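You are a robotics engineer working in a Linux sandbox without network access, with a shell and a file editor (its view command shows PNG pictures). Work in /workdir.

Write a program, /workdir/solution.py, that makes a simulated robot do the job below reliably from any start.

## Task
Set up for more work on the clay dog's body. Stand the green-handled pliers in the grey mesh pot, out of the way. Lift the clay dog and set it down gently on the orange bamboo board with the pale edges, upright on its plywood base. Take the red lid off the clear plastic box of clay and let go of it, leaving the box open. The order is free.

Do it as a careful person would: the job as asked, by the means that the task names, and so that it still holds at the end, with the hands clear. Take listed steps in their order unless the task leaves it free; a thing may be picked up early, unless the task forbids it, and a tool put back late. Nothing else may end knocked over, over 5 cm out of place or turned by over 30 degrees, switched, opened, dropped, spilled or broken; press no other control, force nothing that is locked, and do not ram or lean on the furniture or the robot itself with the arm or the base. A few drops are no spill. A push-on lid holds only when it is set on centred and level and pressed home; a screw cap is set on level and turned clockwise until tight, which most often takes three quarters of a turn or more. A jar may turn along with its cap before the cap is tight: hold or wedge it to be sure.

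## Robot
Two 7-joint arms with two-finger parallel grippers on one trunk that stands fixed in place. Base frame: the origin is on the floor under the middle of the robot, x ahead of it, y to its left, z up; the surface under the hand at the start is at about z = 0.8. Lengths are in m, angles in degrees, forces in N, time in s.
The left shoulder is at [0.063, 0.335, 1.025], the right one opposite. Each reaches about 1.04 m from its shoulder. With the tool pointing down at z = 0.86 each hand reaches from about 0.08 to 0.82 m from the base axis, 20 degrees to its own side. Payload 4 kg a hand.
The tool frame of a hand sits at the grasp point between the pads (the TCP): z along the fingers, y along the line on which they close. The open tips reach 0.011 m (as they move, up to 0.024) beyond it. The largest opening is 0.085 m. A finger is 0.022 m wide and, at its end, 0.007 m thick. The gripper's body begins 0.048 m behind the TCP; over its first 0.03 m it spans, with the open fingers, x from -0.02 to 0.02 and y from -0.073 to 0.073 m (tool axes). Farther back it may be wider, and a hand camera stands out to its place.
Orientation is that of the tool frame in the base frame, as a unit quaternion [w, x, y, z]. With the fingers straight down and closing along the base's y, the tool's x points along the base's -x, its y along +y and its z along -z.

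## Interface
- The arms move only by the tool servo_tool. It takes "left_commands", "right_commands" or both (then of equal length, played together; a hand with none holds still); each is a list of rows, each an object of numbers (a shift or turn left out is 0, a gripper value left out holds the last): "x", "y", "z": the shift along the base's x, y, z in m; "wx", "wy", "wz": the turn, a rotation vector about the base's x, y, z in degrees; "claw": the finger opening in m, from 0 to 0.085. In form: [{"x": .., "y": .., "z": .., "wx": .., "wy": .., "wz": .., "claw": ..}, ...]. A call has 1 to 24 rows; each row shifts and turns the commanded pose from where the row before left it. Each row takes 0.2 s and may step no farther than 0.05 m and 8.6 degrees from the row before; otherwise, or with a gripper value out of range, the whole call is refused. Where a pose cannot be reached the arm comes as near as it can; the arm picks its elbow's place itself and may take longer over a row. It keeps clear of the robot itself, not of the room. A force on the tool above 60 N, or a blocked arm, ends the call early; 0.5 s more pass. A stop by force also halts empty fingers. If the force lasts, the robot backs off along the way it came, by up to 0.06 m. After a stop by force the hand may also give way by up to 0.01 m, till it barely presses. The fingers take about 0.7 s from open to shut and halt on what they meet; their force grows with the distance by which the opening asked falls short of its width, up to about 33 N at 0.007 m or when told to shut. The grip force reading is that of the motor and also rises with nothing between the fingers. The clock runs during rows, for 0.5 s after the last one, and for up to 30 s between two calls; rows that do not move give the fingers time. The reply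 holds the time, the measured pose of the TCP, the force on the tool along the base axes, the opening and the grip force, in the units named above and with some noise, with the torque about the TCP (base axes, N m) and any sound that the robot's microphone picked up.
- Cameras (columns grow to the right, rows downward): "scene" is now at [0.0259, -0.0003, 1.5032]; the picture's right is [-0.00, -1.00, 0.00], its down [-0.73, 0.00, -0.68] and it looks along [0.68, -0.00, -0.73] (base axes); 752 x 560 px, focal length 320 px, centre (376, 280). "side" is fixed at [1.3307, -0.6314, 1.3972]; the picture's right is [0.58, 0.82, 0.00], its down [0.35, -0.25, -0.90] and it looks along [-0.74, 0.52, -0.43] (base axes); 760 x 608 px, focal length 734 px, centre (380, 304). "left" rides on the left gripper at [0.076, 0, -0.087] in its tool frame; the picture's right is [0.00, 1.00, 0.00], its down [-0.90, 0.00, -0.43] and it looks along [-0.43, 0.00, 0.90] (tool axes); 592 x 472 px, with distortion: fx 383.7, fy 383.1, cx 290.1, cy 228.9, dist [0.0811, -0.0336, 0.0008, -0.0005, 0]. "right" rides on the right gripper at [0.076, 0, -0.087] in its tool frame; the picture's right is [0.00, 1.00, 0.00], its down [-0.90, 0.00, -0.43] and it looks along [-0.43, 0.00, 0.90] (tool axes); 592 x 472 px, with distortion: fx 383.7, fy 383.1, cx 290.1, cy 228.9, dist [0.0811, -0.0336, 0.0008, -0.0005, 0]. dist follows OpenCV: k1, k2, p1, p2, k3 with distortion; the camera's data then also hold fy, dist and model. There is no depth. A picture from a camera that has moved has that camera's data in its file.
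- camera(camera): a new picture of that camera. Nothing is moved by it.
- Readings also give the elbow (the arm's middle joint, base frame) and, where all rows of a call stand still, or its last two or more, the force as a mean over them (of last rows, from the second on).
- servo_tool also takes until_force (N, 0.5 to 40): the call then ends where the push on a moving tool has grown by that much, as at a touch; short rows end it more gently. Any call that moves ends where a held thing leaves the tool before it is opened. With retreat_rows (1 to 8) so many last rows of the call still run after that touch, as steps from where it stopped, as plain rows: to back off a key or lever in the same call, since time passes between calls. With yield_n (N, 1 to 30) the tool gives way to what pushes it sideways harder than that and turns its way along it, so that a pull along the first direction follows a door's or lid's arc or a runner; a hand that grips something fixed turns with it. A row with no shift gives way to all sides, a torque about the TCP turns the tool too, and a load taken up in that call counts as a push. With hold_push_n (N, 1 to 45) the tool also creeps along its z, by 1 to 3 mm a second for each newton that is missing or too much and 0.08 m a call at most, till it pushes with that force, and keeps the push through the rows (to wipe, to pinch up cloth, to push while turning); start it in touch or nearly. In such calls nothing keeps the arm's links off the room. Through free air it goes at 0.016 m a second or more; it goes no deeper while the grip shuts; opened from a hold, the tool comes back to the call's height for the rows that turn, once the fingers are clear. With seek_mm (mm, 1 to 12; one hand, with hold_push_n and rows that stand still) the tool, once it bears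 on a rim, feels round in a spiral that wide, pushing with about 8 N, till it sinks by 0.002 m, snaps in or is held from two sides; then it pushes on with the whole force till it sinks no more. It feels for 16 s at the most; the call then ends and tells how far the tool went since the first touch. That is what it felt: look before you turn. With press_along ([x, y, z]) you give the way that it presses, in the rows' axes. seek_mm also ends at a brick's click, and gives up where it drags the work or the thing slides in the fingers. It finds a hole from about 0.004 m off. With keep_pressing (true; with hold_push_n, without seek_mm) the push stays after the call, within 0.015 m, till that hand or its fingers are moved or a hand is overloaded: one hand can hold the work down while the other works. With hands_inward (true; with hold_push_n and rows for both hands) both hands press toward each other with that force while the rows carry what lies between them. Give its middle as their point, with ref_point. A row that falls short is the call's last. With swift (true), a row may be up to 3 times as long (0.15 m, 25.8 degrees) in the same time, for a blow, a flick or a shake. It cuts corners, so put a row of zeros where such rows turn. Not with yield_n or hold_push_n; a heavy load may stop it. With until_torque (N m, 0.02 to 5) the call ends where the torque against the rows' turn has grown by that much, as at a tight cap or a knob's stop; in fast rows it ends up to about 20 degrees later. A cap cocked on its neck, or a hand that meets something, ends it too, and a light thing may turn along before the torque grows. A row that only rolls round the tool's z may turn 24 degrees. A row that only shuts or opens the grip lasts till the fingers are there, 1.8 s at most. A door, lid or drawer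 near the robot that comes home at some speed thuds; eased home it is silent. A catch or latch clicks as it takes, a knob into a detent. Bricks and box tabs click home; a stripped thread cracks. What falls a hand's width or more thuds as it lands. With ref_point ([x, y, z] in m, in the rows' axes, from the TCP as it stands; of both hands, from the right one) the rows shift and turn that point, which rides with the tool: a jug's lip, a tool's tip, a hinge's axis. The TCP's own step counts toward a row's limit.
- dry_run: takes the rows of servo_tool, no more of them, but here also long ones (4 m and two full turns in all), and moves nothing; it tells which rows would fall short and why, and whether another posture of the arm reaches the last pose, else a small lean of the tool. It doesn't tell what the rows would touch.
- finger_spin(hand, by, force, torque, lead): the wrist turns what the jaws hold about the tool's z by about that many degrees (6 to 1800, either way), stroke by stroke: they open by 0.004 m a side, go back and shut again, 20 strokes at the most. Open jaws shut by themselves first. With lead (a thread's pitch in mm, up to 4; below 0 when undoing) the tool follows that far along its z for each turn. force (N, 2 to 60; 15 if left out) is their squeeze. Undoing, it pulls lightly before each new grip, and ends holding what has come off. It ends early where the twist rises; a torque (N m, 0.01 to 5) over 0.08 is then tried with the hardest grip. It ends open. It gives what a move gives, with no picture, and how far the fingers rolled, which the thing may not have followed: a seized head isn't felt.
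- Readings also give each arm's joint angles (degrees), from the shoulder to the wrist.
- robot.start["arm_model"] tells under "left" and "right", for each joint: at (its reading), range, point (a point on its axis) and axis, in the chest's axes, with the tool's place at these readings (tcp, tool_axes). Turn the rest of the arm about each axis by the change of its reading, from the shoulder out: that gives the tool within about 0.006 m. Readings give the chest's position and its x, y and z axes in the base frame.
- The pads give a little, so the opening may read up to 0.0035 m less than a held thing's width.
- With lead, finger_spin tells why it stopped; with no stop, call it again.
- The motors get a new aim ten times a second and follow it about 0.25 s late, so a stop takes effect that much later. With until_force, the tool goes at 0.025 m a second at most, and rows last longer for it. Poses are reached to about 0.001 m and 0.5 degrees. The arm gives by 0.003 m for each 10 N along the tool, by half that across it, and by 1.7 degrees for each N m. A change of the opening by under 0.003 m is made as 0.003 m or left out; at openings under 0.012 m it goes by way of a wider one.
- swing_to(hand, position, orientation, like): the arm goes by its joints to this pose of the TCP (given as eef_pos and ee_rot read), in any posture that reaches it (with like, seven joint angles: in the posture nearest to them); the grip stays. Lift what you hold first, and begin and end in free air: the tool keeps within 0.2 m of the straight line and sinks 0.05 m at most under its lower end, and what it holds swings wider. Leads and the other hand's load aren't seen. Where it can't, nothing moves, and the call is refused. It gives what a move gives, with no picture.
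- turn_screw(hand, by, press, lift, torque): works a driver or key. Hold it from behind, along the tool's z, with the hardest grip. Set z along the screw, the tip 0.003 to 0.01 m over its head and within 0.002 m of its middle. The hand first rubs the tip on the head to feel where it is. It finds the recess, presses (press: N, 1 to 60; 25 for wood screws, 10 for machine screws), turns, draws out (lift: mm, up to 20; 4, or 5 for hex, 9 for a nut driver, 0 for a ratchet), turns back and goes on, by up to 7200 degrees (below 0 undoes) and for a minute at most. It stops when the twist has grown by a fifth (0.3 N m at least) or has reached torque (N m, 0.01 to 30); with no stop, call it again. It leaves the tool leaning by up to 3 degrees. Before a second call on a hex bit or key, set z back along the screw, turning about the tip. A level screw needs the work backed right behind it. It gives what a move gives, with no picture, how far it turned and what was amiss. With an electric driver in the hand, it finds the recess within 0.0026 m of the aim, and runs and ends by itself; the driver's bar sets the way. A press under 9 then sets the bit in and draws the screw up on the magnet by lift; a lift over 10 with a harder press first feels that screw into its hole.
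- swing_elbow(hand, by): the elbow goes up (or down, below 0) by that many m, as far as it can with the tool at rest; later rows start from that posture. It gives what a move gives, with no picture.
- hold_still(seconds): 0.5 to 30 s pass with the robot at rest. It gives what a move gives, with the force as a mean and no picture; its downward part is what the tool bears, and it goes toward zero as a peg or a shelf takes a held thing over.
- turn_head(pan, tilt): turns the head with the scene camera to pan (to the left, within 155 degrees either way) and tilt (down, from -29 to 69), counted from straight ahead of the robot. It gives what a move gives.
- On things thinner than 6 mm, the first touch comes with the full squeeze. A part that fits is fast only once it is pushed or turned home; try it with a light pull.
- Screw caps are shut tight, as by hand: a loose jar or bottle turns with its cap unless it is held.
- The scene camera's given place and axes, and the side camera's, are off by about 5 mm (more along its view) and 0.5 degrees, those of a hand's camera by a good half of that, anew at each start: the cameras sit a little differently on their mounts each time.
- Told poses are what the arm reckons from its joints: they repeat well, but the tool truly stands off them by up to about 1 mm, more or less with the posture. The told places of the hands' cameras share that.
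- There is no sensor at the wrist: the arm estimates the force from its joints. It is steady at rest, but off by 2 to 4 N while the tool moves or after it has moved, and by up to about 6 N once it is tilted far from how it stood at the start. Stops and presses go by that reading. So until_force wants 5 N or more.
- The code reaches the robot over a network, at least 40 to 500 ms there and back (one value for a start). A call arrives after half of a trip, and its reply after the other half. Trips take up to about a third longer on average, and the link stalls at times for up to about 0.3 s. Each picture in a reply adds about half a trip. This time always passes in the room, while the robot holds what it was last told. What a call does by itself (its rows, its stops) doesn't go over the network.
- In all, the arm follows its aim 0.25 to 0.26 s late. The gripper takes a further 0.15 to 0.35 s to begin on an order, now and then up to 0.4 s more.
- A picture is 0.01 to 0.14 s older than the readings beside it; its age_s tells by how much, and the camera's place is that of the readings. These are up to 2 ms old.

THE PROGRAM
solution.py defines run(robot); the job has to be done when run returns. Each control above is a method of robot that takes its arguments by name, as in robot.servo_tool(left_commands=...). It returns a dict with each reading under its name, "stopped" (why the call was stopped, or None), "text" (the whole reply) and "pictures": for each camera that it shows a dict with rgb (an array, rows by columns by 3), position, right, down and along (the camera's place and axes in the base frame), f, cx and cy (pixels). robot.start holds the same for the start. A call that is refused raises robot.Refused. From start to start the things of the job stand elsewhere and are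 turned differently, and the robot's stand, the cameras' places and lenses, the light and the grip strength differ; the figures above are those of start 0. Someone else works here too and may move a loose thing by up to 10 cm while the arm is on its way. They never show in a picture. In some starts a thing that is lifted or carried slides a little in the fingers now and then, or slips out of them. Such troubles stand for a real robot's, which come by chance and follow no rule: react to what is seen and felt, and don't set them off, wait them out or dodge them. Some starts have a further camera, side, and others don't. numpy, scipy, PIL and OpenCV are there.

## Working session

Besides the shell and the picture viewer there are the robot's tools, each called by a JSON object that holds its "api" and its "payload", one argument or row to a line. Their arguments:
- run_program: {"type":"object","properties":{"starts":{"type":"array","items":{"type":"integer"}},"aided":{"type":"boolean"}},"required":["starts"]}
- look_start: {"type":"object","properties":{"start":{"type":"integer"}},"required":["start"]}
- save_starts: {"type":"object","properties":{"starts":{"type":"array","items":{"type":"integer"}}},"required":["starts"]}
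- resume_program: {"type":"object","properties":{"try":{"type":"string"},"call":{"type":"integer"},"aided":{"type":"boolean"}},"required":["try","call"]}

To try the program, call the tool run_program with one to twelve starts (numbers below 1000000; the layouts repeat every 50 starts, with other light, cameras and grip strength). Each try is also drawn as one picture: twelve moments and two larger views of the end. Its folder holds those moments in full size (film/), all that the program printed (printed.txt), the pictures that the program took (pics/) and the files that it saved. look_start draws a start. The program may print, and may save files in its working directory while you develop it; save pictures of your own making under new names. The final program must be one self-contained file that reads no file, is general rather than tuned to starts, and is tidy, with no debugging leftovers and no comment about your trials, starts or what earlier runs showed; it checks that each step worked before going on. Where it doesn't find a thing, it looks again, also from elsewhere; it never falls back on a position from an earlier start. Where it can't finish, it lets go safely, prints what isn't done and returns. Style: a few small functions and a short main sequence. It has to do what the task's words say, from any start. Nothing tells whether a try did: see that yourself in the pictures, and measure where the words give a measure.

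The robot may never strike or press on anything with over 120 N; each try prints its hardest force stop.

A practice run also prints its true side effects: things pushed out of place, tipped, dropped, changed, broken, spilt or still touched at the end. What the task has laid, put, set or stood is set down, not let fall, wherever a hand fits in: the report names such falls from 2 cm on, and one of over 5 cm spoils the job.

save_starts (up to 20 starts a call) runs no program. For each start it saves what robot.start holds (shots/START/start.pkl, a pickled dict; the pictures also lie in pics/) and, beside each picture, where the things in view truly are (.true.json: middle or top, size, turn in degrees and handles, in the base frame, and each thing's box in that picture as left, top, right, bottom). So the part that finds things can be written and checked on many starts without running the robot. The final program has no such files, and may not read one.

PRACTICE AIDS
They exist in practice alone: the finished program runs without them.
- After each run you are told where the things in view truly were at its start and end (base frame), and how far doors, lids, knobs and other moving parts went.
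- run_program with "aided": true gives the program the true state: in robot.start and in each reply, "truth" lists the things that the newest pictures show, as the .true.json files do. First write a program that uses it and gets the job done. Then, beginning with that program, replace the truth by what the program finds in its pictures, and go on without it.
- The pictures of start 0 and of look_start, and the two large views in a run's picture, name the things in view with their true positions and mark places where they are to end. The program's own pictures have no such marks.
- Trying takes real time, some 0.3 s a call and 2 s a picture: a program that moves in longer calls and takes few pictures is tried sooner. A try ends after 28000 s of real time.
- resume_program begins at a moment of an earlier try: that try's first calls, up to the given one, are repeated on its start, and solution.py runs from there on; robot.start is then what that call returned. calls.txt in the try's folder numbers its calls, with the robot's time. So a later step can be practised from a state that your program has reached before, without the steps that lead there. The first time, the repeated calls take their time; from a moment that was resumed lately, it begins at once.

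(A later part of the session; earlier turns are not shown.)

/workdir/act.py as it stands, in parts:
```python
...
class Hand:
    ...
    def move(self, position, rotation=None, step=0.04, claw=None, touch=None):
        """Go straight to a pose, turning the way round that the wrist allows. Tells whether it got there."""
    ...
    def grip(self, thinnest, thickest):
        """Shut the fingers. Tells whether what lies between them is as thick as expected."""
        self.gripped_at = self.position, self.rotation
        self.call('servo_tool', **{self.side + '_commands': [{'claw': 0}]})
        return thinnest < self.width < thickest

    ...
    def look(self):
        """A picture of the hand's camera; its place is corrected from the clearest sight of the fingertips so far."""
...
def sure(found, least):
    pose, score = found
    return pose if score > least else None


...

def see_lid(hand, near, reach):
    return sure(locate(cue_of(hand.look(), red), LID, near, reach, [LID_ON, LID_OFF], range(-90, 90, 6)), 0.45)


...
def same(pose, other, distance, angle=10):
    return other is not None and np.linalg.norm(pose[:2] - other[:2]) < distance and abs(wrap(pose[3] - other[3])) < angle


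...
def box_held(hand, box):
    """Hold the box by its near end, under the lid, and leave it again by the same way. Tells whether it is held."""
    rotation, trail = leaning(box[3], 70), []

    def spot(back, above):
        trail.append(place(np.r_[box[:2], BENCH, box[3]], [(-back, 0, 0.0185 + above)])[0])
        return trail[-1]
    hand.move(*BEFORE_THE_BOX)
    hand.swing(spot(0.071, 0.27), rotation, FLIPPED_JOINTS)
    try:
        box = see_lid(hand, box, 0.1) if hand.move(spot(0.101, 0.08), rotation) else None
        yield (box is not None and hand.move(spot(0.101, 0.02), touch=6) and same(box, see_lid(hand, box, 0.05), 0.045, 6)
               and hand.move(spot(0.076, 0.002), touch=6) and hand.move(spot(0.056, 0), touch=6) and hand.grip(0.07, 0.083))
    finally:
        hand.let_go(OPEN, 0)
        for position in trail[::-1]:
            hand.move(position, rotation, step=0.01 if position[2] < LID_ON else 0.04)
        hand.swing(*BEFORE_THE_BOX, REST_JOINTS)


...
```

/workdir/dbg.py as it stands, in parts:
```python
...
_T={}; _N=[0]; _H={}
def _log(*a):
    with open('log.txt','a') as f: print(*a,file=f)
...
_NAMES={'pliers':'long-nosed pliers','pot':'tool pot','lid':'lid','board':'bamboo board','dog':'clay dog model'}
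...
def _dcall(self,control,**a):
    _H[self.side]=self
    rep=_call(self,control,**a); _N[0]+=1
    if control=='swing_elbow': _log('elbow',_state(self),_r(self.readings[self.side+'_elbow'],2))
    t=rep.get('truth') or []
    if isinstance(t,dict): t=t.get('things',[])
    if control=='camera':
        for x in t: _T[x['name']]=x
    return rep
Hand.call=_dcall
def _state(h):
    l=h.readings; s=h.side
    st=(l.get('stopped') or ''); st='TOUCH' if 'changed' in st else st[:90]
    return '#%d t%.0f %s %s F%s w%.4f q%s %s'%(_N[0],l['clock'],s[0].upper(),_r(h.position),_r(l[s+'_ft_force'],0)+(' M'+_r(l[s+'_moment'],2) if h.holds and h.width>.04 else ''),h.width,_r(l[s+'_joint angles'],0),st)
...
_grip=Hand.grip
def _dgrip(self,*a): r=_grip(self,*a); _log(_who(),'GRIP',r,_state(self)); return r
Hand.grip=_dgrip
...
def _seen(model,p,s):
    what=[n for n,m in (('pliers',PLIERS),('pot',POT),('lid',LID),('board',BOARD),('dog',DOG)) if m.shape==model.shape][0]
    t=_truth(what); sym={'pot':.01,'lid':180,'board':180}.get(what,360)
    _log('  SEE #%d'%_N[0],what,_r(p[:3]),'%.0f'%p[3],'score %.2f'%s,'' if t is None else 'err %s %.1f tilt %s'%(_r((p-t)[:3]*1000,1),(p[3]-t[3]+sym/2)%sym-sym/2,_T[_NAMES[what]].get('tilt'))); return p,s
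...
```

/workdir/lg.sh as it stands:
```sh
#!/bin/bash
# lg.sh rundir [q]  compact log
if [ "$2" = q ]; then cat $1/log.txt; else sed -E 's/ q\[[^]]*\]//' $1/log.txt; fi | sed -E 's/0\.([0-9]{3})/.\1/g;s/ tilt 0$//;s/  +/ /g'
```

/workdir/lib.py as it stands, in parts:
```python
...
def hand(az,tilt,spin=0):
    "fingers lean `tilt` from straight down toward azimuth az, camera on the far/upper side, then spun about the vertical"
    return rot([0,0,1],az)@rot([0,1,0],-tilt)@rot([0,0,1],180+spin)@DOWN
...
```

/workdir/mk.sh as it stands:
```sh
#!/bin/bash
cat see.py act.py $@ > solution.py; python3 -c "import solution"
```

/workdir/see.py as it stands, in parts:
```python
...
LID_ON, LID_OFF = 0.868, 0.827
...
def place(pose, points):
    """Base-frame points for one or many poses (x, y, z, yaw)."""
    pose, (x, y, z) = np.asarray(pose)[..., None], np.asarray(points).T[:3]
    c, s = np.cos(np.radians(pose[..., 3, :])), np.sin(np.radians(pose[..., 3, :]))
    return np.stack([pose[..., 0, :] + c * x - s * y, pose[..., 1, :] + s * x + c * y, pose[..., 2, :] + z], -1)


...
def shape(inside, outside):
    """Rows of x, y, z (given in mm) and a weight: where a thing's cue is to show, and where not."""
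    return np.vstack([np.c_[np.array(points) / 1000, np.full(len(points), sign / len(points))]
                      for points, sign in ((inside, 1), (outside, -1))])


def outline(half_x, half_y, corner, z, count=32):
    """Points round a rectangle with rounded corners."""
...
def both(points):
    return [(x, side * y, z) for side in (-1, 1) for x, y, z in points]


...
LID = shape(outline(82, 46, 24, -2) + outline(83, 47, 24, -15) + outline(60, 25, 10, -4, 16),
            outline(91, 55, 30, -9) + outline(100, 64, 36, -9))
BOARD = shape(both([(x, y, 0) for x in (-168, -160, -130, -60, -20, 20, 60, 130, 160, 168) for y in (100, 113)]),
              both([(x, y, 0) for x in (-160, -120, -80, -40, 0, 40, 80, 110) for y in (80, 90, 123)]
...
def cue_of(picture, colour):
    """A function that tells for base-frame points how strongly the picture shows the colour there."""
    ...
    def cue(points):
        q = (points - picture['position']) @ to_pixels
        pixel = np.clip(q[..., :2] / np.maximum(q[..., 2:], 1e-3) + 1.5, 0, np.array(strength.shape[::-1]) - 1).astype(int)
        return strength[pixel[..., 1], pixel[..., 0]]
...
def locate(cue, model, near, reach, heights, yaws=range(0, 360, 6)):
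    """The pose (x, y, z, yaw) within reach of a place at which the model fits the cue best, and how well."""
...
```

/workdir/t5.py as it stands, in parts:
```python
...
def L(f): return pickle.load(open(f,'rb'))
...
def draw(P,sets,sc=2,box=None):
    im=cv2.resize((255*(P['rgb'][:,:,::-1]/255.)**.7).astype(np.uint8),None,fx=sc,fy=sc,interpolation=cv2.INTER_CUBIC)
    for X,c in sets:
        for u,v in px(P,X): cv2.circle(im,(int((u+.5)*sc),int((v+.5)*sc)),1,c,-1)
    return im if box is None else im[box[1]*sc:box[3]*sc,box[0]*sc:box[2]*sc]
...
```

{"api": "run_program", "payload": {
  "starts": [6,9,1,15,18,23,8,25],
  "aided": true
}}

```text
start 6: the program ran to its end; ended at 426 s after 209 calls; force stops 0; side effects: none; picture: runs/022_start6/film.png
truly, at the start (base frame, m): long-nosed pliers middle [0.793, 0.108, 0.871], turned -121.0 degrees; tool pot middle [0.443, 0.132, 0.849], turned 84.0 degrees; clay dog model middle [0.483, -0.389, 0.923], turned 180.0 degrees; bamboo board middle [0.888, 0.052, 0.86], turned -69.0 degrees; scrap box middle [0.47, 0.02, 0.83], turned 0.0 degrees; lid middle [0.47, 0.02, 0.859], turned 0.0 degrees; thick clay roll middle [0.468, 0.022, 0.82]; clay strip middle [0.444, -0.436, 0.823]
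truly, at the end (base frame, m): long-nosed pliers middle [0.456, 0.139, 0.882], turned -141.0 degrees; tool pot middle [0.443, 0.132, 0.849], turned 84.0 degrees; clay dog model middle [0.867, 0.033, 0.988], turned 136.0 degrees; bamboo board middle [0.886, 0.051, 0.86], turned -68.0 degrees; scrap box middle [0.47, 0.019, 0.83], turned 0.0 degrees
truly, parts that move: pliers arm turns from 0 (shut) to 32 (open) degrees: 0 at the start, 0 to 0.9 on the way, -0 at the end; plywood turntable turns from 0 (shut) to 360 (open) degrees: 0 at the start, 0 to 0.4 on the way, 0.4 at the end; middle bench drawer slides from 0 (shut) to 360 (open) mm: 0 at the start, 0 to 0 on the way, 0 at the end; left bench drawer slides from 0 (shut) to 360 (open) mm: 0 at the start, 0 to 0 on the way, 0 at the end; calipers leg turns from -10 (shut) to 70 (open) degrees: 0 at the start, 0 to 0 on the way, 0 at the end; right bench drawer slides from 0 (shut) to 360 (open) mm: 0 at the start, 0 to 0 on the way, 0 at the end

start 9: the program ran to its end; ended at 458 s after 262 calls; force stops 0; side effects: none; picture: runs/022_start9/film.png
truly, at the start (base frame, m): long-nosed pliers middle [0.843, 0.158, 0.871], turned -121.0 degrees; tool pot middle [0.532, 0.27, 0.849], turned -10.0 degrees; clay dog model middle [0.465, -0.22, 0.923], turned 18.0 degrees; bamboo board middle [0.938, 0.102, 0.86], turned -69.0 degrees; scrap box middle [0.52, 0.07, 0.83], turned 0.0 degrees; clay strip middle [0.486, -0.163, 0.823]; lid middle [0.52, 0.07, 0.859], turned 0.0 degrees; thick clay roll middle [0.518, 0.072, 0.82]; steel spatula middle [0.795, -0.138, 0.858], turned -95.0 degrees
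truly, at the end (base frame, m): long-nosed pliers middle [0.538, 0.285, 0.883], turned -124.0 degrees; tool pot middle [0.531, 0.269, 0.849], turned -8.0 degrees; clay dog model middle [0.907, 0.077, 0.988], turned 142.0 degrees; bamboo board middle [0.943, 0.105, 0.86], turned -71.0 degrees; scrap box middle [0.521, 0.069, 0.83], turned 0.0 degrees; pliers arm middle [0.523, 0.302, 0.908], turned to -0.0 degrees (shut 0.0, open 32.0)
truly, parts that move: pliers arm turns from 0 (shut) to 32 (open) degrees: 0 at the start, 0 to 23 on the way, -0 at the end; plywood turntable turns from 0 (shut) to 360 (open) degrees: 0 at the start, -2.2 to 0.4 on the way, -2.1 at the end; left bench drawer slides from 0 (shut) to 360 (open) mm: 0 at the start, 0 to 0 on the way, 0 at the end; middle bench drawer slides from 0 (shut) to 360 (open) mm: 0 at the start, 0 to 0 on the way, 0 at the end; calipers leg turns from -10 (shut) to 70 (open) degrees: 0 at the start, 0 to 0 on the way, 0 at the end

start 1: the program ran to its end; ended at 352 s after 208 calls; force stops 0; side effects: none; picture: runs/022_start1/film.png
truly, at the start (base frame, m): long-nosed pliers middle [0.793, 0.108, 0.871], turned -121.0 degrees; tool pot middle [0.506, 0.139, 0.849], turned 87.0 degrees; clay dog model middle [0.429, -0.347, 0.923], turned 38.0 degrees; bamboo board middle [0.888, 0.052, 0.86], turned -69.0 degrees; scrap box middle [0.47, 0.02, 0.83], turned 0.0 degrees; lid middle [0.47, 0.02, 0.859], turned 0.0 degrees; clay strip middle [0.43, -0.286, 0.823]; steel spatula middle [0.745, -0.188, 0.858], turned -95.0 degrees; purple clay shaper middle [0.79, -0.186, 0.858], turned -107.0 degrees
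truly, at the end (base frame, m): long-nosed pliers middle [0.518, 0.149, 0.882], turned -138.0 degrees; tool pot middle [0.505, 0.139, 0.849], turned 87.0 degrees; clay dog model middle [0.863, 0.034, 0.988], turned 139.0 degrees; bamboo board middle [0.887, 0.051, 0.86], turned -69.0 degrees; scrap box middle [0.47, 0.02, 0.83], turned 0.0 degrees
truly, parts that move: pliers arm turns from 0 (shut) to 32 (open) degrees: 0 at the start, 0 to 0.4 on the way, -0 at the end; plywood turntable turns from 0 (shut) to 360 (open) degrees: 0 at the start, -0.1 to 0.3 on the way, 0.2 at the end; middle bench drawer slides from 0 (shut) to 360 (open) mm: 0 at the start, 0 to 0 on the way, 0 at the end; left bench drawer slides from 0 (shut) to 360 (open) mm: 0 at the start, 0 to 0 on the way, 0 at the end; calipers leg turns from -10 (shut) to 70 (open) degrees: 0 at the start, 0 to 0 on the way, 0 at the end

start 15: the program ran to its end; ended at 389 s after 228 calls; force stops 0; side effects: none; picture: runs/022_start15/film.png
truly, at the start (base frame, m): long-nosed pliers middle [0.743, 0.158, 0.871], turned -121.0 degrees; tool pot middle [0.382, 0.211, 0.849], turned -139.0 degrees; clay dog model middle [0.428, -0.142, 0.923], turned 115.0 degrees; bamboo board middle [0.838, 0.102, 0.86], turned -69.0 degrees; scrap box middle [0.42, 0.07, 0.83], turned 0.0 degrees; lid middle [0.42, 0.07, 0.859], turned 0.0 degrees; clay strip middle [0.368, -0.128, 0.823]; thick clay roll middle [0.418, 0.072, 0.82]; steel spatula middle [0.695, -0.138, 0.858], turned -95.0 degrees; purple clay shaper middle [0.74, -0.136, 0.858], turned -107.0 degrees; clay nugget middle [0.762, -0.205, 0.86]; middle bench drawer middle [0.521, -0.05, 0.663], slid to 0.0 (shut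 0.0, open 0.36); clay crumb middle [0.785, -0.255, 0.857], turned -20.0 degrees
truly, at the end (base frame, m): long-nosed pliers middle [0.393, 0.222, 0.883], turned -145.0 degrees; tool pot middle [0.381, 0.211, 0.849], turned -138.0 degrees; clay dog model middle [0.815, 0.084, 0.988], turned 136.0 degrees; bamboo board middle [0.838, 0.102, 0.86], turned -69.0 degrees; scrap box middle [0.42, 0.07, 0.83], turned 0.0 degrees; pliers arm middle [0.385, 0.243, 0.908], turned to 0.3 degrees (shut 0.0, open 32.0)
truly, parts that move: middle bench drawer slides from 0 (shut) to 360 (open) mm: 0 at the start, 0 to 0 on the way, 0 at the end; pliers arm turns from 0 (shut) to 32 (open) degrees: 0 at the start, 0 to 1.6 on the way, 0.3 at the end; plywood turntable turns from 0 (shut) to 360 (open) degrees: 0 at the start, -0.2 to 0.4 on the way, -0.1 at the end; left bench drawer slides from 0 (shut) to 360 (open) mm: 0 at the start, 0 to 0 on the way, 0 at the end; calipers leg turns from -10 (shut) to 70 (open) degrees: 0 at the start, 0 to 0 on the way, 0 at the end

start 18: the program ran to its end; ended at 393 s after 230 calls; force stops 0; side effects: none; picture: runs/022_start18/film.png
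truly, at the start (base frame, m): long-nosed pliers middle [0.843, 0.158, 0.871], turned -121.0 degrees; tool pot middle [0.443, 0.229, 0.849], turned -84.0 degrees; clay dog model middle [0.591, -0.294, 0.923], turned 108.0 degrees; bamboo board middle [0.938, 0.102, 0.86], turned -69.0 degrees; scrap box middle [0.52, 0.07, 0.83], turned 0.0 degrees; lid middle [0.52, 0.07, 0.859], turned 0.0 degrees; thick clay roll middle [0.518, 0.072, 0.82]; clay strip middle [0.534, -0.272, 0.823]
truly, at the end (base frame, m): long-nosed pliers middle [0.452, 0.241, 0.882], turned -125.0 degrees; tool pot middle [0.441, 0.229, 0.849], turned -84.0 degrees; clay dog model middle [0.911, 0.085, 0.988], turned 137.0 degrees; bamboo board middle [0.938, 0.102, 0.86], turned -69.0 degrees; scrap box middle [0.52, 0.071, 0.83], turned 0.0 degrees; pliers arm middle [0.439, 0.261, 0.906], turned to -0.0 degrees (shut 0.0, open 32.0)
truly, parts that move: pliers arm turns from 0 (shut) to 32 (open) degrees: 0 at the start, 0 to 3.3 on the way, -0 at the end; plywood turntable turns from 0 (shut) to 360 (open) degrees: 0 at the start, -0.1 to 0.1 on the way, -0.1 at the end; left bench drawer slides from 0 (shut) to 360 (open) mm: 0 at the start, 0 to 0 on the way, 0 at the end; calipers leg turns from -10 (shut) to 70 (open) degrees: 0 at the start, 0 to 0 on the way, 0 at the end; middle bench drawer slides from 0 (shut) to 360 (open) mm: 0 at the start, 0 to 0 on the way, 0 at the end

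start 23: the program ran to its end; ended at 392 s after 225 calls; force stops 0; side effects: none; picture: runs/022_start23/film.png
truly, at the start (base frame, m): long-nosed pliers middle [0.793, 0.108, 0.871], turned -121.0 degrees; tool pot middle [0.591, 0.159, 0.849], turned 168.0 degrees; clay dog model middle [0.452, -0.241, 0.923], turned -9.0 degrees; bamboo board middle [0.888, 0.052, 0.86], turned -69.0 degrees; scrap box middle [0.47, 0.02, 0.83], turned 0.0 degrees; lid middle [0.47, 0.02, 0.859], turned 0.0 degrees; clay strip middle [0.497, -0.2, 0.823]; thick clay roll middle [0.468, 0.022, 0.82]; steel spatula middle [0.745, -0.188, 0.858], turned -95.0 degrees; purple clay shaper middle [0.79, -0.186, 0.858], turned -107.0 degrees
truly, at the end (base frame, m): long-nosed pliers middle [0.602, 0.169, 0.883], turned -140.0 degrees; tool pot middle [0.59, 0.158, 0.849], turned 169.0 degrees; clay dog model middle [0.864, 0.034, 0.988], turned 140.0 degrees; bamboo board middle [0.887, 0.051, 0.86], turned -68.0 degrees; scrap box middle [0.471, 0.019, 0.83], turned 1.0 degrees
truly, parts that move: pliers arm turns from 0 (shut) to 32 (open) degrees: 0 at the start, 0 to 2.7 on the way, 0.8 at the end; plywood turntable turns from 0 (shut) to 360 (open) degrees: 0 at the start, 0 to 0.4 on the way, 0.2 at the end; middle bench drawer slides from 0 (shut) to 360 (open) mm: 0 at the start, 0 to 0 on the way, 0 at the end; calipers leg turns from -10 (shut) to 70 (open) degrees: 0 at the start, 0 to 0 on the way, 0 at the end

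start 8: the program ran to its end; ended at 384 s after 209 calls; force stops 0; side effects: none; picture: runs/022_start8/film.png
truly, at the start (base frame, m): long-nosed pliers middle [0.743, 0.208, 0.871], turned -121.0 degrees; tool pot middle [0.369, 0.36, 0.849], turned 30.0 degrees; clay dog model middle [0.506, -0.181, 0.923], turned 173.0 degrees; bamboo board middle [0.838, 0.152, 0.86], turned -69.0 degrees; scrap box middle [0.42, 0.12, 0.83], turned 0.0 degrees; lid middle [0.42, 0.12, 0.859], turned 0.0 degrees; thick clay roll middle [0.418, 0.122, 0.82]; clay strip middle [0.462, -0.224, 0.823]
truly, at the end (base frame, m): long-nosed pliers middle [0.372, 0.377, 0.883], turned -122.0 degrees; tool pot middle [0.368, 0.359, 0.849], turned 31.0 degrees; clay dog model middle [0.818, 0.138, 0.988], turned 137.0 degrees; bamboo board middle [0.838, 0.152, 0.86], turned -69.0 degrees; scrap box middle [0.421, 0.121, 0.83], turned -1.0 degrees; pliers arm middle [0.356, 0.391, 0.91], turned to -0.0 degrees (shut 0.0, open 32.0)
truly, parts that move: pliers arm turns from 0 (shut) to 32 (open) degrees: 0 at the start, 0 to 0.7 on the way, -0 at the end; plywood turntable turns from 0 (shut) to 360 (open) degrees: 0 at the start, -0.1 to 0.1 on the way, -0.1 at the end; left bench drawer slides from 0 (shut) to 360 (open) mm: 0 at the start, 0 to 0 on the way, 0 at the end; middle bench drawer slides from 0 (shut) to 360 (open) mm: 0 at the start, 0 to 0 on the way, 0 at the end; calipers leg turns from -10 (shut) to 70 (open) degrees: 0 at the start, 0 to 0 on the way, 0 at the end; right bench drawer slides from 0 (shut) to 360 (open) mm: 0 at the start, 0 to 0 on the way, 0 at the end

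start 25: the program ran to its end; ended at 366 s after 212 calls; force stops 0; side effects: none; picture: runs/022_start25/film.png
truly, at the start (base frame, m): long-nosed pliers middle [0.793, 0.208, 0.871], turned -121.0 degrees; tool pot middle [0.466, 0.487, 0.849], turned -93.0 degrees; clay dog model middle [0.437, -0.088, 0.923], turned -11.0 degrees; bamboo board middle [0.888, 0.152, 0.86], turned -69.0 degrees; scrap box middle [0.47, 0.12, 0.83], turned 0.0 degrees; lid middle [0.47, 0.12, 0.859], turned 0.0 degrees; clay strip middle [0.484, -0.048, 0.823]; thick clay roll middle [0.468, 0.122, 0.82]
truly, at the end (base frame, m): long-nosed pliers middle [0.463, 0.503, 0.883], turned -96.0 degrees; tool pot middle [0.465, 0.487, 0.849], turned -92.0 degrees; clay dog model middle [0.867, 0.139, 0.988], turned 139.0 degrees; bamboo board middle [0.887, 0.151, 0.86], turned -69.0 degrees; scrap box middle [0.47, 0.12, 0.83], turned 0.0 degrees; pliers arm middle [0.442, 0.511, 0.909], turned to -0.0 degrees (shut 0.0, open 32.0)
truly, parts that move: left bench drawer slides from 0 (shut) to 360 (open) mm: 0 at the start, 0 to 0 on the way, 0 at the end; pliers arm turns from 0 (shut) to 32 (open) degrees: 0 at the start, 0 to 0.4 on the way, -0 at the end; plywood turntable turns from 0 (shut) to 360 (open) degrees: 0 at the start, -0.1 to 0.1 on the way, 0 at the end; middle bench drawer slides from 0 (shut) to 360 (open) mm: 0 at the start, 0 to 0 on the way, 0 at the end; calipers leg turns from -10 (shut) to 70 (open) degrees: 0 at the start, 0 to 0 on the way, 0 at the end; right bench drawer slides from 0 (shut) to 360 (open) mm: 0 at the start, 0 to 0 on the way, 0 at the end
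```

```bash
cd /workdir; cp act.py act_v4.py; cp see.py see_v4.py
cat > sm.sh <<'E'
#!/bin/bash
# sm.sh rundir... : only the notable lines, then a one-line digest
for d in "$@"; do echo "== $d $(cat $d/printed.txt | head -3)"; ./lg.sh $d | awk '
/GRIP True/ {g=g" "substr($1,1,9)":"$NF; next}
/THERE/ {t=t" "$2; next}
/fit_pl/ {q=q" "$NF; next}
/plan_/ {p=p $2 $3 $4 $5; next}
/SEE/ { s=$0; sub(/.*score /,"",s); split(s,a," "); if(!($3 in lo)||a[1]+0<lo[$3]) lo[$3]=a[1]+0; e=$0; if (sub(/.*err \[/,"",e)) {gsub(/\]/," ",e); split(e,b," "); m=sqrt(b[1]^2+b[2]^2+b[3]^2); if ((m>9 || b[4]>5 || b[4]<-5) && !($3=="lid" && b[1]>20 && b[1]<40 && b[3]==0)) print}; next}
/GRIP|ERR|elbow| the |block/ {print}
END {s=""; for(k in lo) s=s" "k":"lo[k]; print "   ",p,"|"g,"| there"t,"|"q,"|"s}' | cut -c1-260; done
E
./sm.sh runs/022_*
```

```text
== runs/022_start1 
elbow #40 t68 L [.551 .155 1.101] F[1 -0 -0] w.0129 [0.34 0.64 1.09]
    (-1,0,0,-14) | take_plie:w.0129 take_by_c:w.0536 take_by_f:w.0692 box_held:w.0770 pinch_lid:w.0126 | there 1.00 1.00 1.00 | q0.84 q0.86 q0.95 | board:0.44 lid:0.61 pot:0.5 pliers:0.76 dog:0.74
== runs/022_start15 
take_pliers #33 t56 L [.761 .216 .888] F[0 -0 5] w.0208 ERR 4 0
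take_pliers #37 t60 L [.759 .216 .908] F[1 -0 -1] w.0124 ERR 6 1
 SEE #82 dog [.497 -.070 .800] 21 score 0.16 err [68.5 71.7 0.0] 176.2
 SEE #88 dog [.577 -.511 .800] 168 score 0.21 err [148.7 -368.6 0.0] -37.2
    (-1,0,0,-4) | take_plie:w.0124 take_by_c:w.0540 take_by_f:w.0696 box_held:w.0768 pinch_lid:w.0120 | there 0.89 0.96 1.00 | q0.78 q0.90 q0.95 | board:0.39 lid:0.75 pot:0.51 pliers:0.75 dog:0.16
== runs/022_start18 
 SEE #168 lid [.571 .069 .868] -2 score 0.57 err [51.1 -0.6 0.0] -1.8
 SEE #190 lid [.567 .069 .868] -2 score 0.56 err [47.1 -0.6 0.0] -1.7
    (-1,0,0,-22) | take_plie:w.0128 take_by_c:w.0536 take_by_f:w.0683 box_held:w.0768 pinch_lid:w.0121 | there 0.89 1.00 1.00 | q0.85 q0.81 q0.93 | board:0.43 lid:0.56 pot:0.59 pliers:0.75 dog:0.82
== runs/022_start23 
elbow #50 t78 L [.636 .181 1.003] F[1 -1 0] w.0128 [0.38 0.60 1.09]
    (-1,0,0,-16) | take_plie:w.0128 take_by_c:w.0536 take_by_f:w.0684 box_held:w.0768 pinch_lid:w.0120 | there 1.00 1.00 1.00 | q0.75 q0.74 q0.97 | board:0.43 lid:0.58 pot:0.54 pliers:0.76 dog:0.78
== runs/022_start25 
aim #39 t65 R [.394 .276 1.183] F[4 -2 2] w.0853 ERR 16 2
    (-1,0,0,-12) | take_plie:w.0127 take_by_c:w.0540 take_by_f:w.0696 box_held:w.0769 pinch_lid:w.0120 | there 0.89 1.00 1.00 | q0.66 q0.59 q0.78 | board:0.43 lid:0.75 pot:0.59 pliers:0.72 dog:0.71
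== runs/022_start6 
elbow #51 t100 L [.489 .146 1.002] F[1 3 -4] w.0129 [0.35 0.63 1.10]
    (-1,0,0,-16) | take_plie:w.0129 take_by_c:w.0531 take_by_f:w.0696 box_held:w.0769 pinch_lid:w.0125 | there 0.78 1.00 1.00 | q0.87 q0.88 q0.96 | board:0.47 lid:0.6 pot:0.55 pliers:0.74 dog:0.78
== runs/022_start8 
 SEE #169 lid [.462 .121 .868] 0 score 0.58 err [41.6 1.4 0.0] 0.4
    (-1,0,0,-2) | take_plie:w.0125 take_by_c:w.0536 take_by_f:w.0704 box_held:w.0769 pinch_lid:w.0120 | there 1.00 1.00 1.00 | q0.77 q0.76 q0.80 | board:0.45 lid:0.58 pot:0.57 pliers:0.71 dog:0.8
== runs/022_start9 
 SEE #36 pliers [.846 .130 .871] 244 score 0.44 err [6.8 -1.9 0.5] 5.3
 SEE #36 pliers [.837 .125 .871] 230 score 0.45 err [-2.2 -7.2 0.5] -9.5
 SEE #36 pliers [.837 .129 .871] 225 score 0.45 err [-2.3 -3.4 0.5] -14.4
 SEE #36 pliers [.837 .129 .871] 221 score 0.45 err [-2.3 -3.3 0.5] -18.4
 SEE #36 pliers [.839 .128 .871] 217 score 0.45 err [-0.8 -3.7 0.5] -21.7
 SEE #36 pliers [.837 .129 .871] 213 score 0.45 err [-2.2 -3.4 0.5] -26.3
 SEE #36 pliers [.837 .129 .871] 209 score 0.45 err [-2.3 -3.3 0.5] -30.4
take_pliers #38 t61 L [.859 .217 .908] F[0 -2 0] w.0000 stopped in row 3 (left hand): the held thing left the tool; the commanded pose is now the 
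insert_pliers #60 t94 L [.769 .231 .984] F[2 -1 0] w.0000 stopped in row 4 (left hand): the held thing left the tool; the commanded pose is now the 
 SEE #88 pliers [.717 .219 .805] 207 score 0.44 err [-2.9 -1.3 -0.5] -12.0
 SEE #88 pliers [.714 .218 .805] 202 score 0.45 err [-5.7 -2.5 -0.5] -16.7
 SEE #88 pliers [.717 .219 .805] 199 score 0.46 err [-2.9 -1.2 -0.5] -19.7
 SEE #88 pliers [.717 .219 .805] 195 score 0.45 err [-2.7 -1.6 -0.5] -23.8
 SEE #88 pliers [.716 .220 .805] 191 score 0.46 err [-4.1 -0.9 -0.5] -28.4
 SEE #88 pliers [.716 .220 .805] 187 score 0.46 err [-3.8 -1.0 -0.5] -32.5
    (-1,0,0,-24)(-1,0,0,-26)(-1,0,0,-2) | take_plie:w.0128 take_plie:w.0128 take_plie:w.0125 take_by_c:w.0541 take_by_f:w.0688 box_held:w.0771 pinch_lid:w.0122 | there 1.00 1.00 1.00 | q0.13 q0.86 q0.82 q0.95 | board:0.4 lid:0.58 pot:0.53 pliers:0.4 dog:0.77
```

```bash
cd /workdir && cat > t15.py <<'E'
from t5 import *
import glob
ims=[]
TOP=shape(outline(80,44,24,-2)+outline(60,25,10,-4,16),[p for p in outline(93,57,30,-2)+outline(100,64,36,-2) if p[0]>-60])
for f in sorted(glob.glob('runs/02[12]_*/*see_lid.pkl')):
    P,T,r,side=L(f); t=T.get('lid')
    if not(side=='right' and r['right_eef_pos'][2]<.88): continue
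    c=np.r_[t['centre'][:2],LID_ON,t['yaw']]; cue=cue_of(P,red)
    D=np.array([[0,0,0,0],[.004,.004,0,1],[.02,0,0,0],[.04,0,0,0],[-.02,0,0,0],[-.04,0,0,0],[0,.01,0,0],[0,.02,0,0],[0,0,0,15]])
    a,sa=locate(cue,TOP,c,.05,[LID_ON],range(-90,90,6))
    print(f[5:20],np.round(cue(place(c+D,LID))@LID[:,3],2),np.round(cue(place(c+D,TOP))@TOP[:,3],2),np.round((a-c)*[1000,1000,0,1]))
    if len(ims)<2 and ('18' in f[8:16] or 'start7' in f): ims.append(draw(P,[(place(c,LID[LID[:,3]>0]),(0,255,0)),(place(c,LID[LID[:,3]<0]),(255,255,0))],1))
cv2.imwrite('view/a.png',np.hstack(ims))
E
python3 t15.py
```

```text
021_start13/128 [0.65 0.35 0.44 0.5  0.57 0.42 0.39 0.19 0.38] [0.72 0.77 0.8  0.74 0.61 0.41 0.39 0.28 0.53] [16. -0.  0. -5.]
021_start2/131_ [0.66 0.34 0.4  0.55 0.57 0.42 0.33 0.19 0.42] [0.74 0.83 0.78 0.75 0.59 0.44 0.42 0.29 0.55] [12.  0.  0. -3.]
021_start3/132_ [0.64 0.33 0.37 0.56 0.59 0.42 0.35 0.19 0.4 ] [0.72 0.86 0.79 0.7  0.59 0.4  0.39 0.29 0.56] [ 9. -2.  0. -4.]
021_start7/136_ [0.65 0.33 0.5  0.48 0.57 0.42 0.32 0.2  0.4 ] [0.79 0.68 0.67 0.83 0.6  0.4  0.44 0.3  0.57] [38. -3.  0. -5.]
021_start9/170_ [0.63 0.32 0.35 0.56 0.57 0.42 0.31 0.19 0.39] [0.76 0.77 0.78 0.71 0.59 0.43 0.44 0.31 0.55] [ 8. -0.  0. -4.]
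022_start1/168_ [0.64 0.38 0.49 0.51 0.56 0.43 0.42 0.17 0.37] [0.93 0.9  0.77 0.62 0.59 0.42 0.58 0.41 0.7 ] [1. 2. 0. 1.]
022_start15/187 [0.66 0.31 0.47 0.43 0.54 0.42 0.31 0.19 0.41] [0.63 0.65 0.65 0.83 0.59 0.4  0.27 0.15 0.46] [35. -1.  0. -6.]
022_start18/168 [0.66 0.33 0.45 0.48 0.5  0.37 0.38 0.19 0.41] [0.7  0.71 0.79 0.73 0.6  0.32 0.37 0.23 0.53] [14. -2.  0. -3.]
022_start18/190 [0.66 0.33 0.42 0.52 0.5  0.38 0.39 0.2  0.42] [0.72 0.7  0.88 0.74 0.6  0.32 0.37 0.25 0.5 ] [14. -0.  0. -5.]
022_start23/185 [0.6  0.35 0.33 0.54 0.54 0.42 0.42 0.18 0.37] [0.72 0.81 0.86 0.74 0.59 0.4  0.38 0.25 0.54] [10.  0.  0. -5.]
022_start25/171 [0.65 0.36 0.43 0.48 0.56 0.43 0.42 0.19 0.37] [0.72 0.79 0.79 0.71 0.59 0.4  0.4  0.27 0.55] [10.  1.  0. -4.]
022_start6/169_ [0.64 0.34 0.46 0.55 0.56 0.42 0.32 0.2  0.4 ] [0.89 0.88 0.79 0.68 0.6  0.42 0.55 0.37 0.67] [ 4. -2.  0. -3.]
022_start8/169_ [0.58 0.43 0.33 0.43 0.55 0.38 0.41 0.19 0.37] [0.71 0.72 0.86 0.72 0.61 0.4  0.39 0.25 0.53] [12.  1.  0. -5.]
022_start9/222_ [0.64 0.31 0.37 0.55 0.57 0.42 0.35 0.18 0.4 ] [0.77 0.8  0.78 0.73 0.59 0.42 0.47 0.31 0.56] [ 7. -1.  0. -5.]
```

View /workdir/view/a.png

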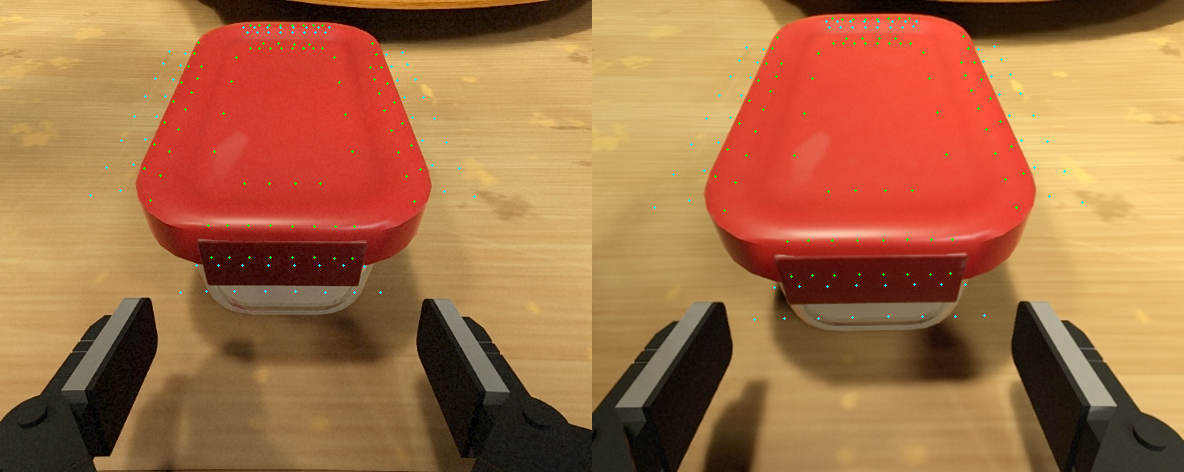

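```bash
cd /workdir && cat > t15.py <<'E'
from t5 import *
import glob
LOW=shape(outline(80,44,24,-3)+outline(83,47,24,-6)+both([(-86,y,-24) for y in (5,15)])*4,
          [p for p in outline(89,53,28,0)+outline(97,60,34,2) if p[0]>-50]+both([(-88,y,-37) for y in (5,15)]+[(-86,32,-27),(-70,54,-17)])*2)
for f in sorted(glob.glob('runs/02[12]_*/*see_lid.pkl')):
    P,T,r,side=L(f); t=T.get('lid')
    if side!='right': continue
    c=np.r_[t['centre'][:2],LID_ON,t['yaw']]; cue=cue_of(P,red)
    a,sa=locate(cue,LOW,c,.1,[LID_ON],range(-90,90,6)); b,sb=locate(cue,LID,c,.1,[LID_ON],range(-90,90,6))
    print(f[5:20],r['right_eef_pos'][2],'%.2f'%sa,np.round((a-c)*[1000,1000,0,1],1),np.round((b-c)*[1000,1000,0,1],1))
E
python3 t15.py
```

```text
021_start13/126 0.898 1.00 [ 5.3  1.1  0.  -0.3] [3.1 1.3 0.  0.5]
021_start13/128 0.8393 0.95 [ 6.7 -0.1  0.  -4. ] [53.8  0.5  0.  -1.6]
021_start2/129_ 0.8983 1.00 [ 3.4 -0.   0.  -1.1] [-1.9  0.9  0.   0.2]
021_start2/131_ 0.838 0.99 [ 9.6 -2.5  0.  -1.4] [36.   0.1  0.  -2.1]
021_start3/130_ 0.8977 1.00 [4.5 1.3 0.  1.6] [1.6 0.7 0.  0. ]
021_start3/132_ 0.839 0.97 [4.1 3.  0.  0.9] [34.5 -0.   0.  -1.5]
021_start7/134_ 0.8984 1.00 [ 4.3 -1.1  0.  -0.6] [-2.4 -1.5  0.   0.2]
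021_start7/136_ 0.8387 0.89 [ 0.7 -0.9  0.  -3.6] [-7.6 -0.9  0.  -0.6]
021_start9/168_ 0.898 1.00 [ 4.8  0.3  0.  -0.4] [ 4.6 -2.   0.   0.2]
021_start9/170_ 0.8388 0.98 [ 8.2 -4.1  0.  -0.8] [33.4 -0.5  0.  -0.7]
022_start1/165_ 0.8987 1.00 [4.2 1.5 0.  0.5] [-2.4 -0.3  0.   0.4]
022_start1/168_ 0.8388 0.98 [3.3 0.4 0.  0.4] [-8.2  1.3  0.   1. ]
022_start15/184 0.8993 1.00 [4.4 0.3 0.  0.9] [-1.  -0.8  0.  -0.8]
022_start15/187 0.8383 0.86 [10.  -1.8  0.  -3.1] [-6.2  0.   0.   0.1]
022_start18/165 0.8983 1.00 [ 5.5 -0.4  0.   2.3] [2.3 1.3 0.  0.7]
022_start18/168 0.8388 0.95 [ 5.4  0.7  0.  -3.3] [51.1 -0.6  0.  -1.7]
022_start18/187 0.8983 1.00 [ 5.5 -0.9  0.   1.8] [2.5 1.1 0.  0.7]
022_start18/190 0.8389 0.96 [ 5.4 -1.1  0.  -3.7] [47.1 -0.6  0.  -1.7]
022_start23/182 0.8989 1.00 [4. 1. 0. 1.] [ 3.4 -0.9  0.  -0.5]
022_start23/185 0.8382 0.98 [ 4.5 -2.   0.  -1.3] [37.6  0.9  0.  -0.4]
022_start25/168 0.8987 0.98 [ 1.3  0.7  0.  -2.3] [ 1.7 -0.   0.  -0.2]
022_start25/171 0.8386 0.95 [ 8.1 -0.4  0.  -3.2] [-7.6  1.6  0.   0.4]
022_start6/166_ 0.8994 1.00 [ 4.4  0.1  0.  -0.1] [-1.9 -0.3  0.   1. ]
022_start6/169_ 0.8383 0.99 [2.5 1.4 0.  0.6] [30.3 -0.6  0.   0.2]
022_start8/166_ 0.898 0.98 [3.5 1.6 0.  3.3] [3.9 3.2 0.  0.8]
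022_start8/169_ 0.839 0.98 [ 9.4  2.   0.  -0.2] [41.6  1.5  0.   0.3]
022_start9/219_ 0.8983 1.00 [ 4.6 -0.6  0.  -0.9] [ 4.2 -2.3  0.  -0.5]
022_start9/222_ 0.8381 0.98 [ 5.7 -1.2  0.   3. ] [34.6 -0.5  0.  -0.6]
```

```bash
cd /workdir && python3 - <<'E'
def rep(a,b,n=1):
    global s
    assert s.count(a)>=1,a
    if n==1: assert s.count(a)==1,a
    s=s.replace(a,b)
s=open('see.py').read()
rep("BOARD = shape(","""LID_END_ON = shape(outline(80, 44, 24, -3) + outline(83, 47, 24, -6) + both([(-86, 5, -24), (-86, 15, -24)]) * 4,
                   [point for point in outline(89, 53, 28, 0) + outline(97, 60, 34, 2) if point[0] > -50]
                   + both([(-88, 5, -37), (-88, 15, -37), (-86, 32, -27), (-70, 54, -17)]) * 2)
BOARD = shape(""")
open('see.py','w').write(s)
s=open('act.py').read()
rep("""def see_lid(hand, near, reach):
    return sure(locate(cue_of(hand.look(), red), LID, near, reach, [LID_ON, LID_OFF], range(-90, 90, 6)), 0.45)
""","""def see_lid(hand, near, reach, model=LID, heights=(LID_ON, LID_OFF)):
    return sure(locate(cue_of(hand.look(), red), model, near, reach, heights, range(-90, 90, 6)), 0.45)
""")
rep("""        box = see_lid(hand, box, 0.1) if hand.move(spot(0.101, 0.08), rotation) else None
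        yield (box is not None and hand.move(spot(0.101, 0.02), touch=6) and same(box, see_lid(hand, box, 0.05), 0.045, 6)
               and hand.move(spot(0.076, 0.002), touch=6) and hand.move(spot(0.056, 0), touch=6) and hand.grip(0.07, 0.083))
""","""        seen = see_lid(hand, box, 0.1, LID, [LID_ON]) if hand.move(spot(0.101, 0.08), rotation) else None
        in_place, box = same(box, seen, 0.02), seen
        yield (in_place and hand.move(spot(0.101, 0.02), touch=6)
               and same(box, see_lid(hand, box, 0.1, LID_END_ON, [LID_ON]), 0.02)
               and hand.move(spot(0.076, 0.002), touch=6) and hand.move(spot(0.056, 0), touch=6) and hand.grip(0.07, 0.083))
""")
open('act.py','w').write(s)
s=open('dbg.py').read()
rep("('lid',LID),","('lid',LID),('lid',LID_END_ON),")
rep("        for x in t: _T[x['name']]=x\n","""        for x in t:
            o=_T.get(x['name'])
            if o and x['name'] in _NAMES.values() and np.linalg.norm(np.subtract(o['centre'],x['centre']))>.012 and not any(h.holds and h.width<.075 for h in _H.values()) and _G.get(x['name'])==_G.get('n'):
                _log('  MOVED #%d'%_N[0],x['name'],o['centre'],o.get('yaw'),'->',x['centre'],x.get('yaw'))
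            _T[x['name']]=x; _G[x['name']]=_G.get('n') if not any(h.holds and h.width<.075 for h in _H.values()) else -1
""")
rep("_T={};","_G={}; _T={};")
rep("def _dgrip(self,*a): r=_grip(self,*a);","def _dgrip(self,*a): r=_grip(self,*a); _G['n']=_N[0];")
open('dbg.py','w').write(s)
E
sed -i 's#/GRIP|ERR|elbow| the |block/#/GRIP|ERR [0-9][0-9]|MOVED| the |block/#; s# \&\& !(\$3=="lid" \&\& b\[1\]>20 \&\& b\[1\]<40 \&\& b\[3\]==0)# \&\& !($3=="pliers" \&\& a[1]<.5) \&\& !($3=="lid" \&\& m<12)#' sm.sh; ./mk.sh dbg.py
```

```text
(no output)
```

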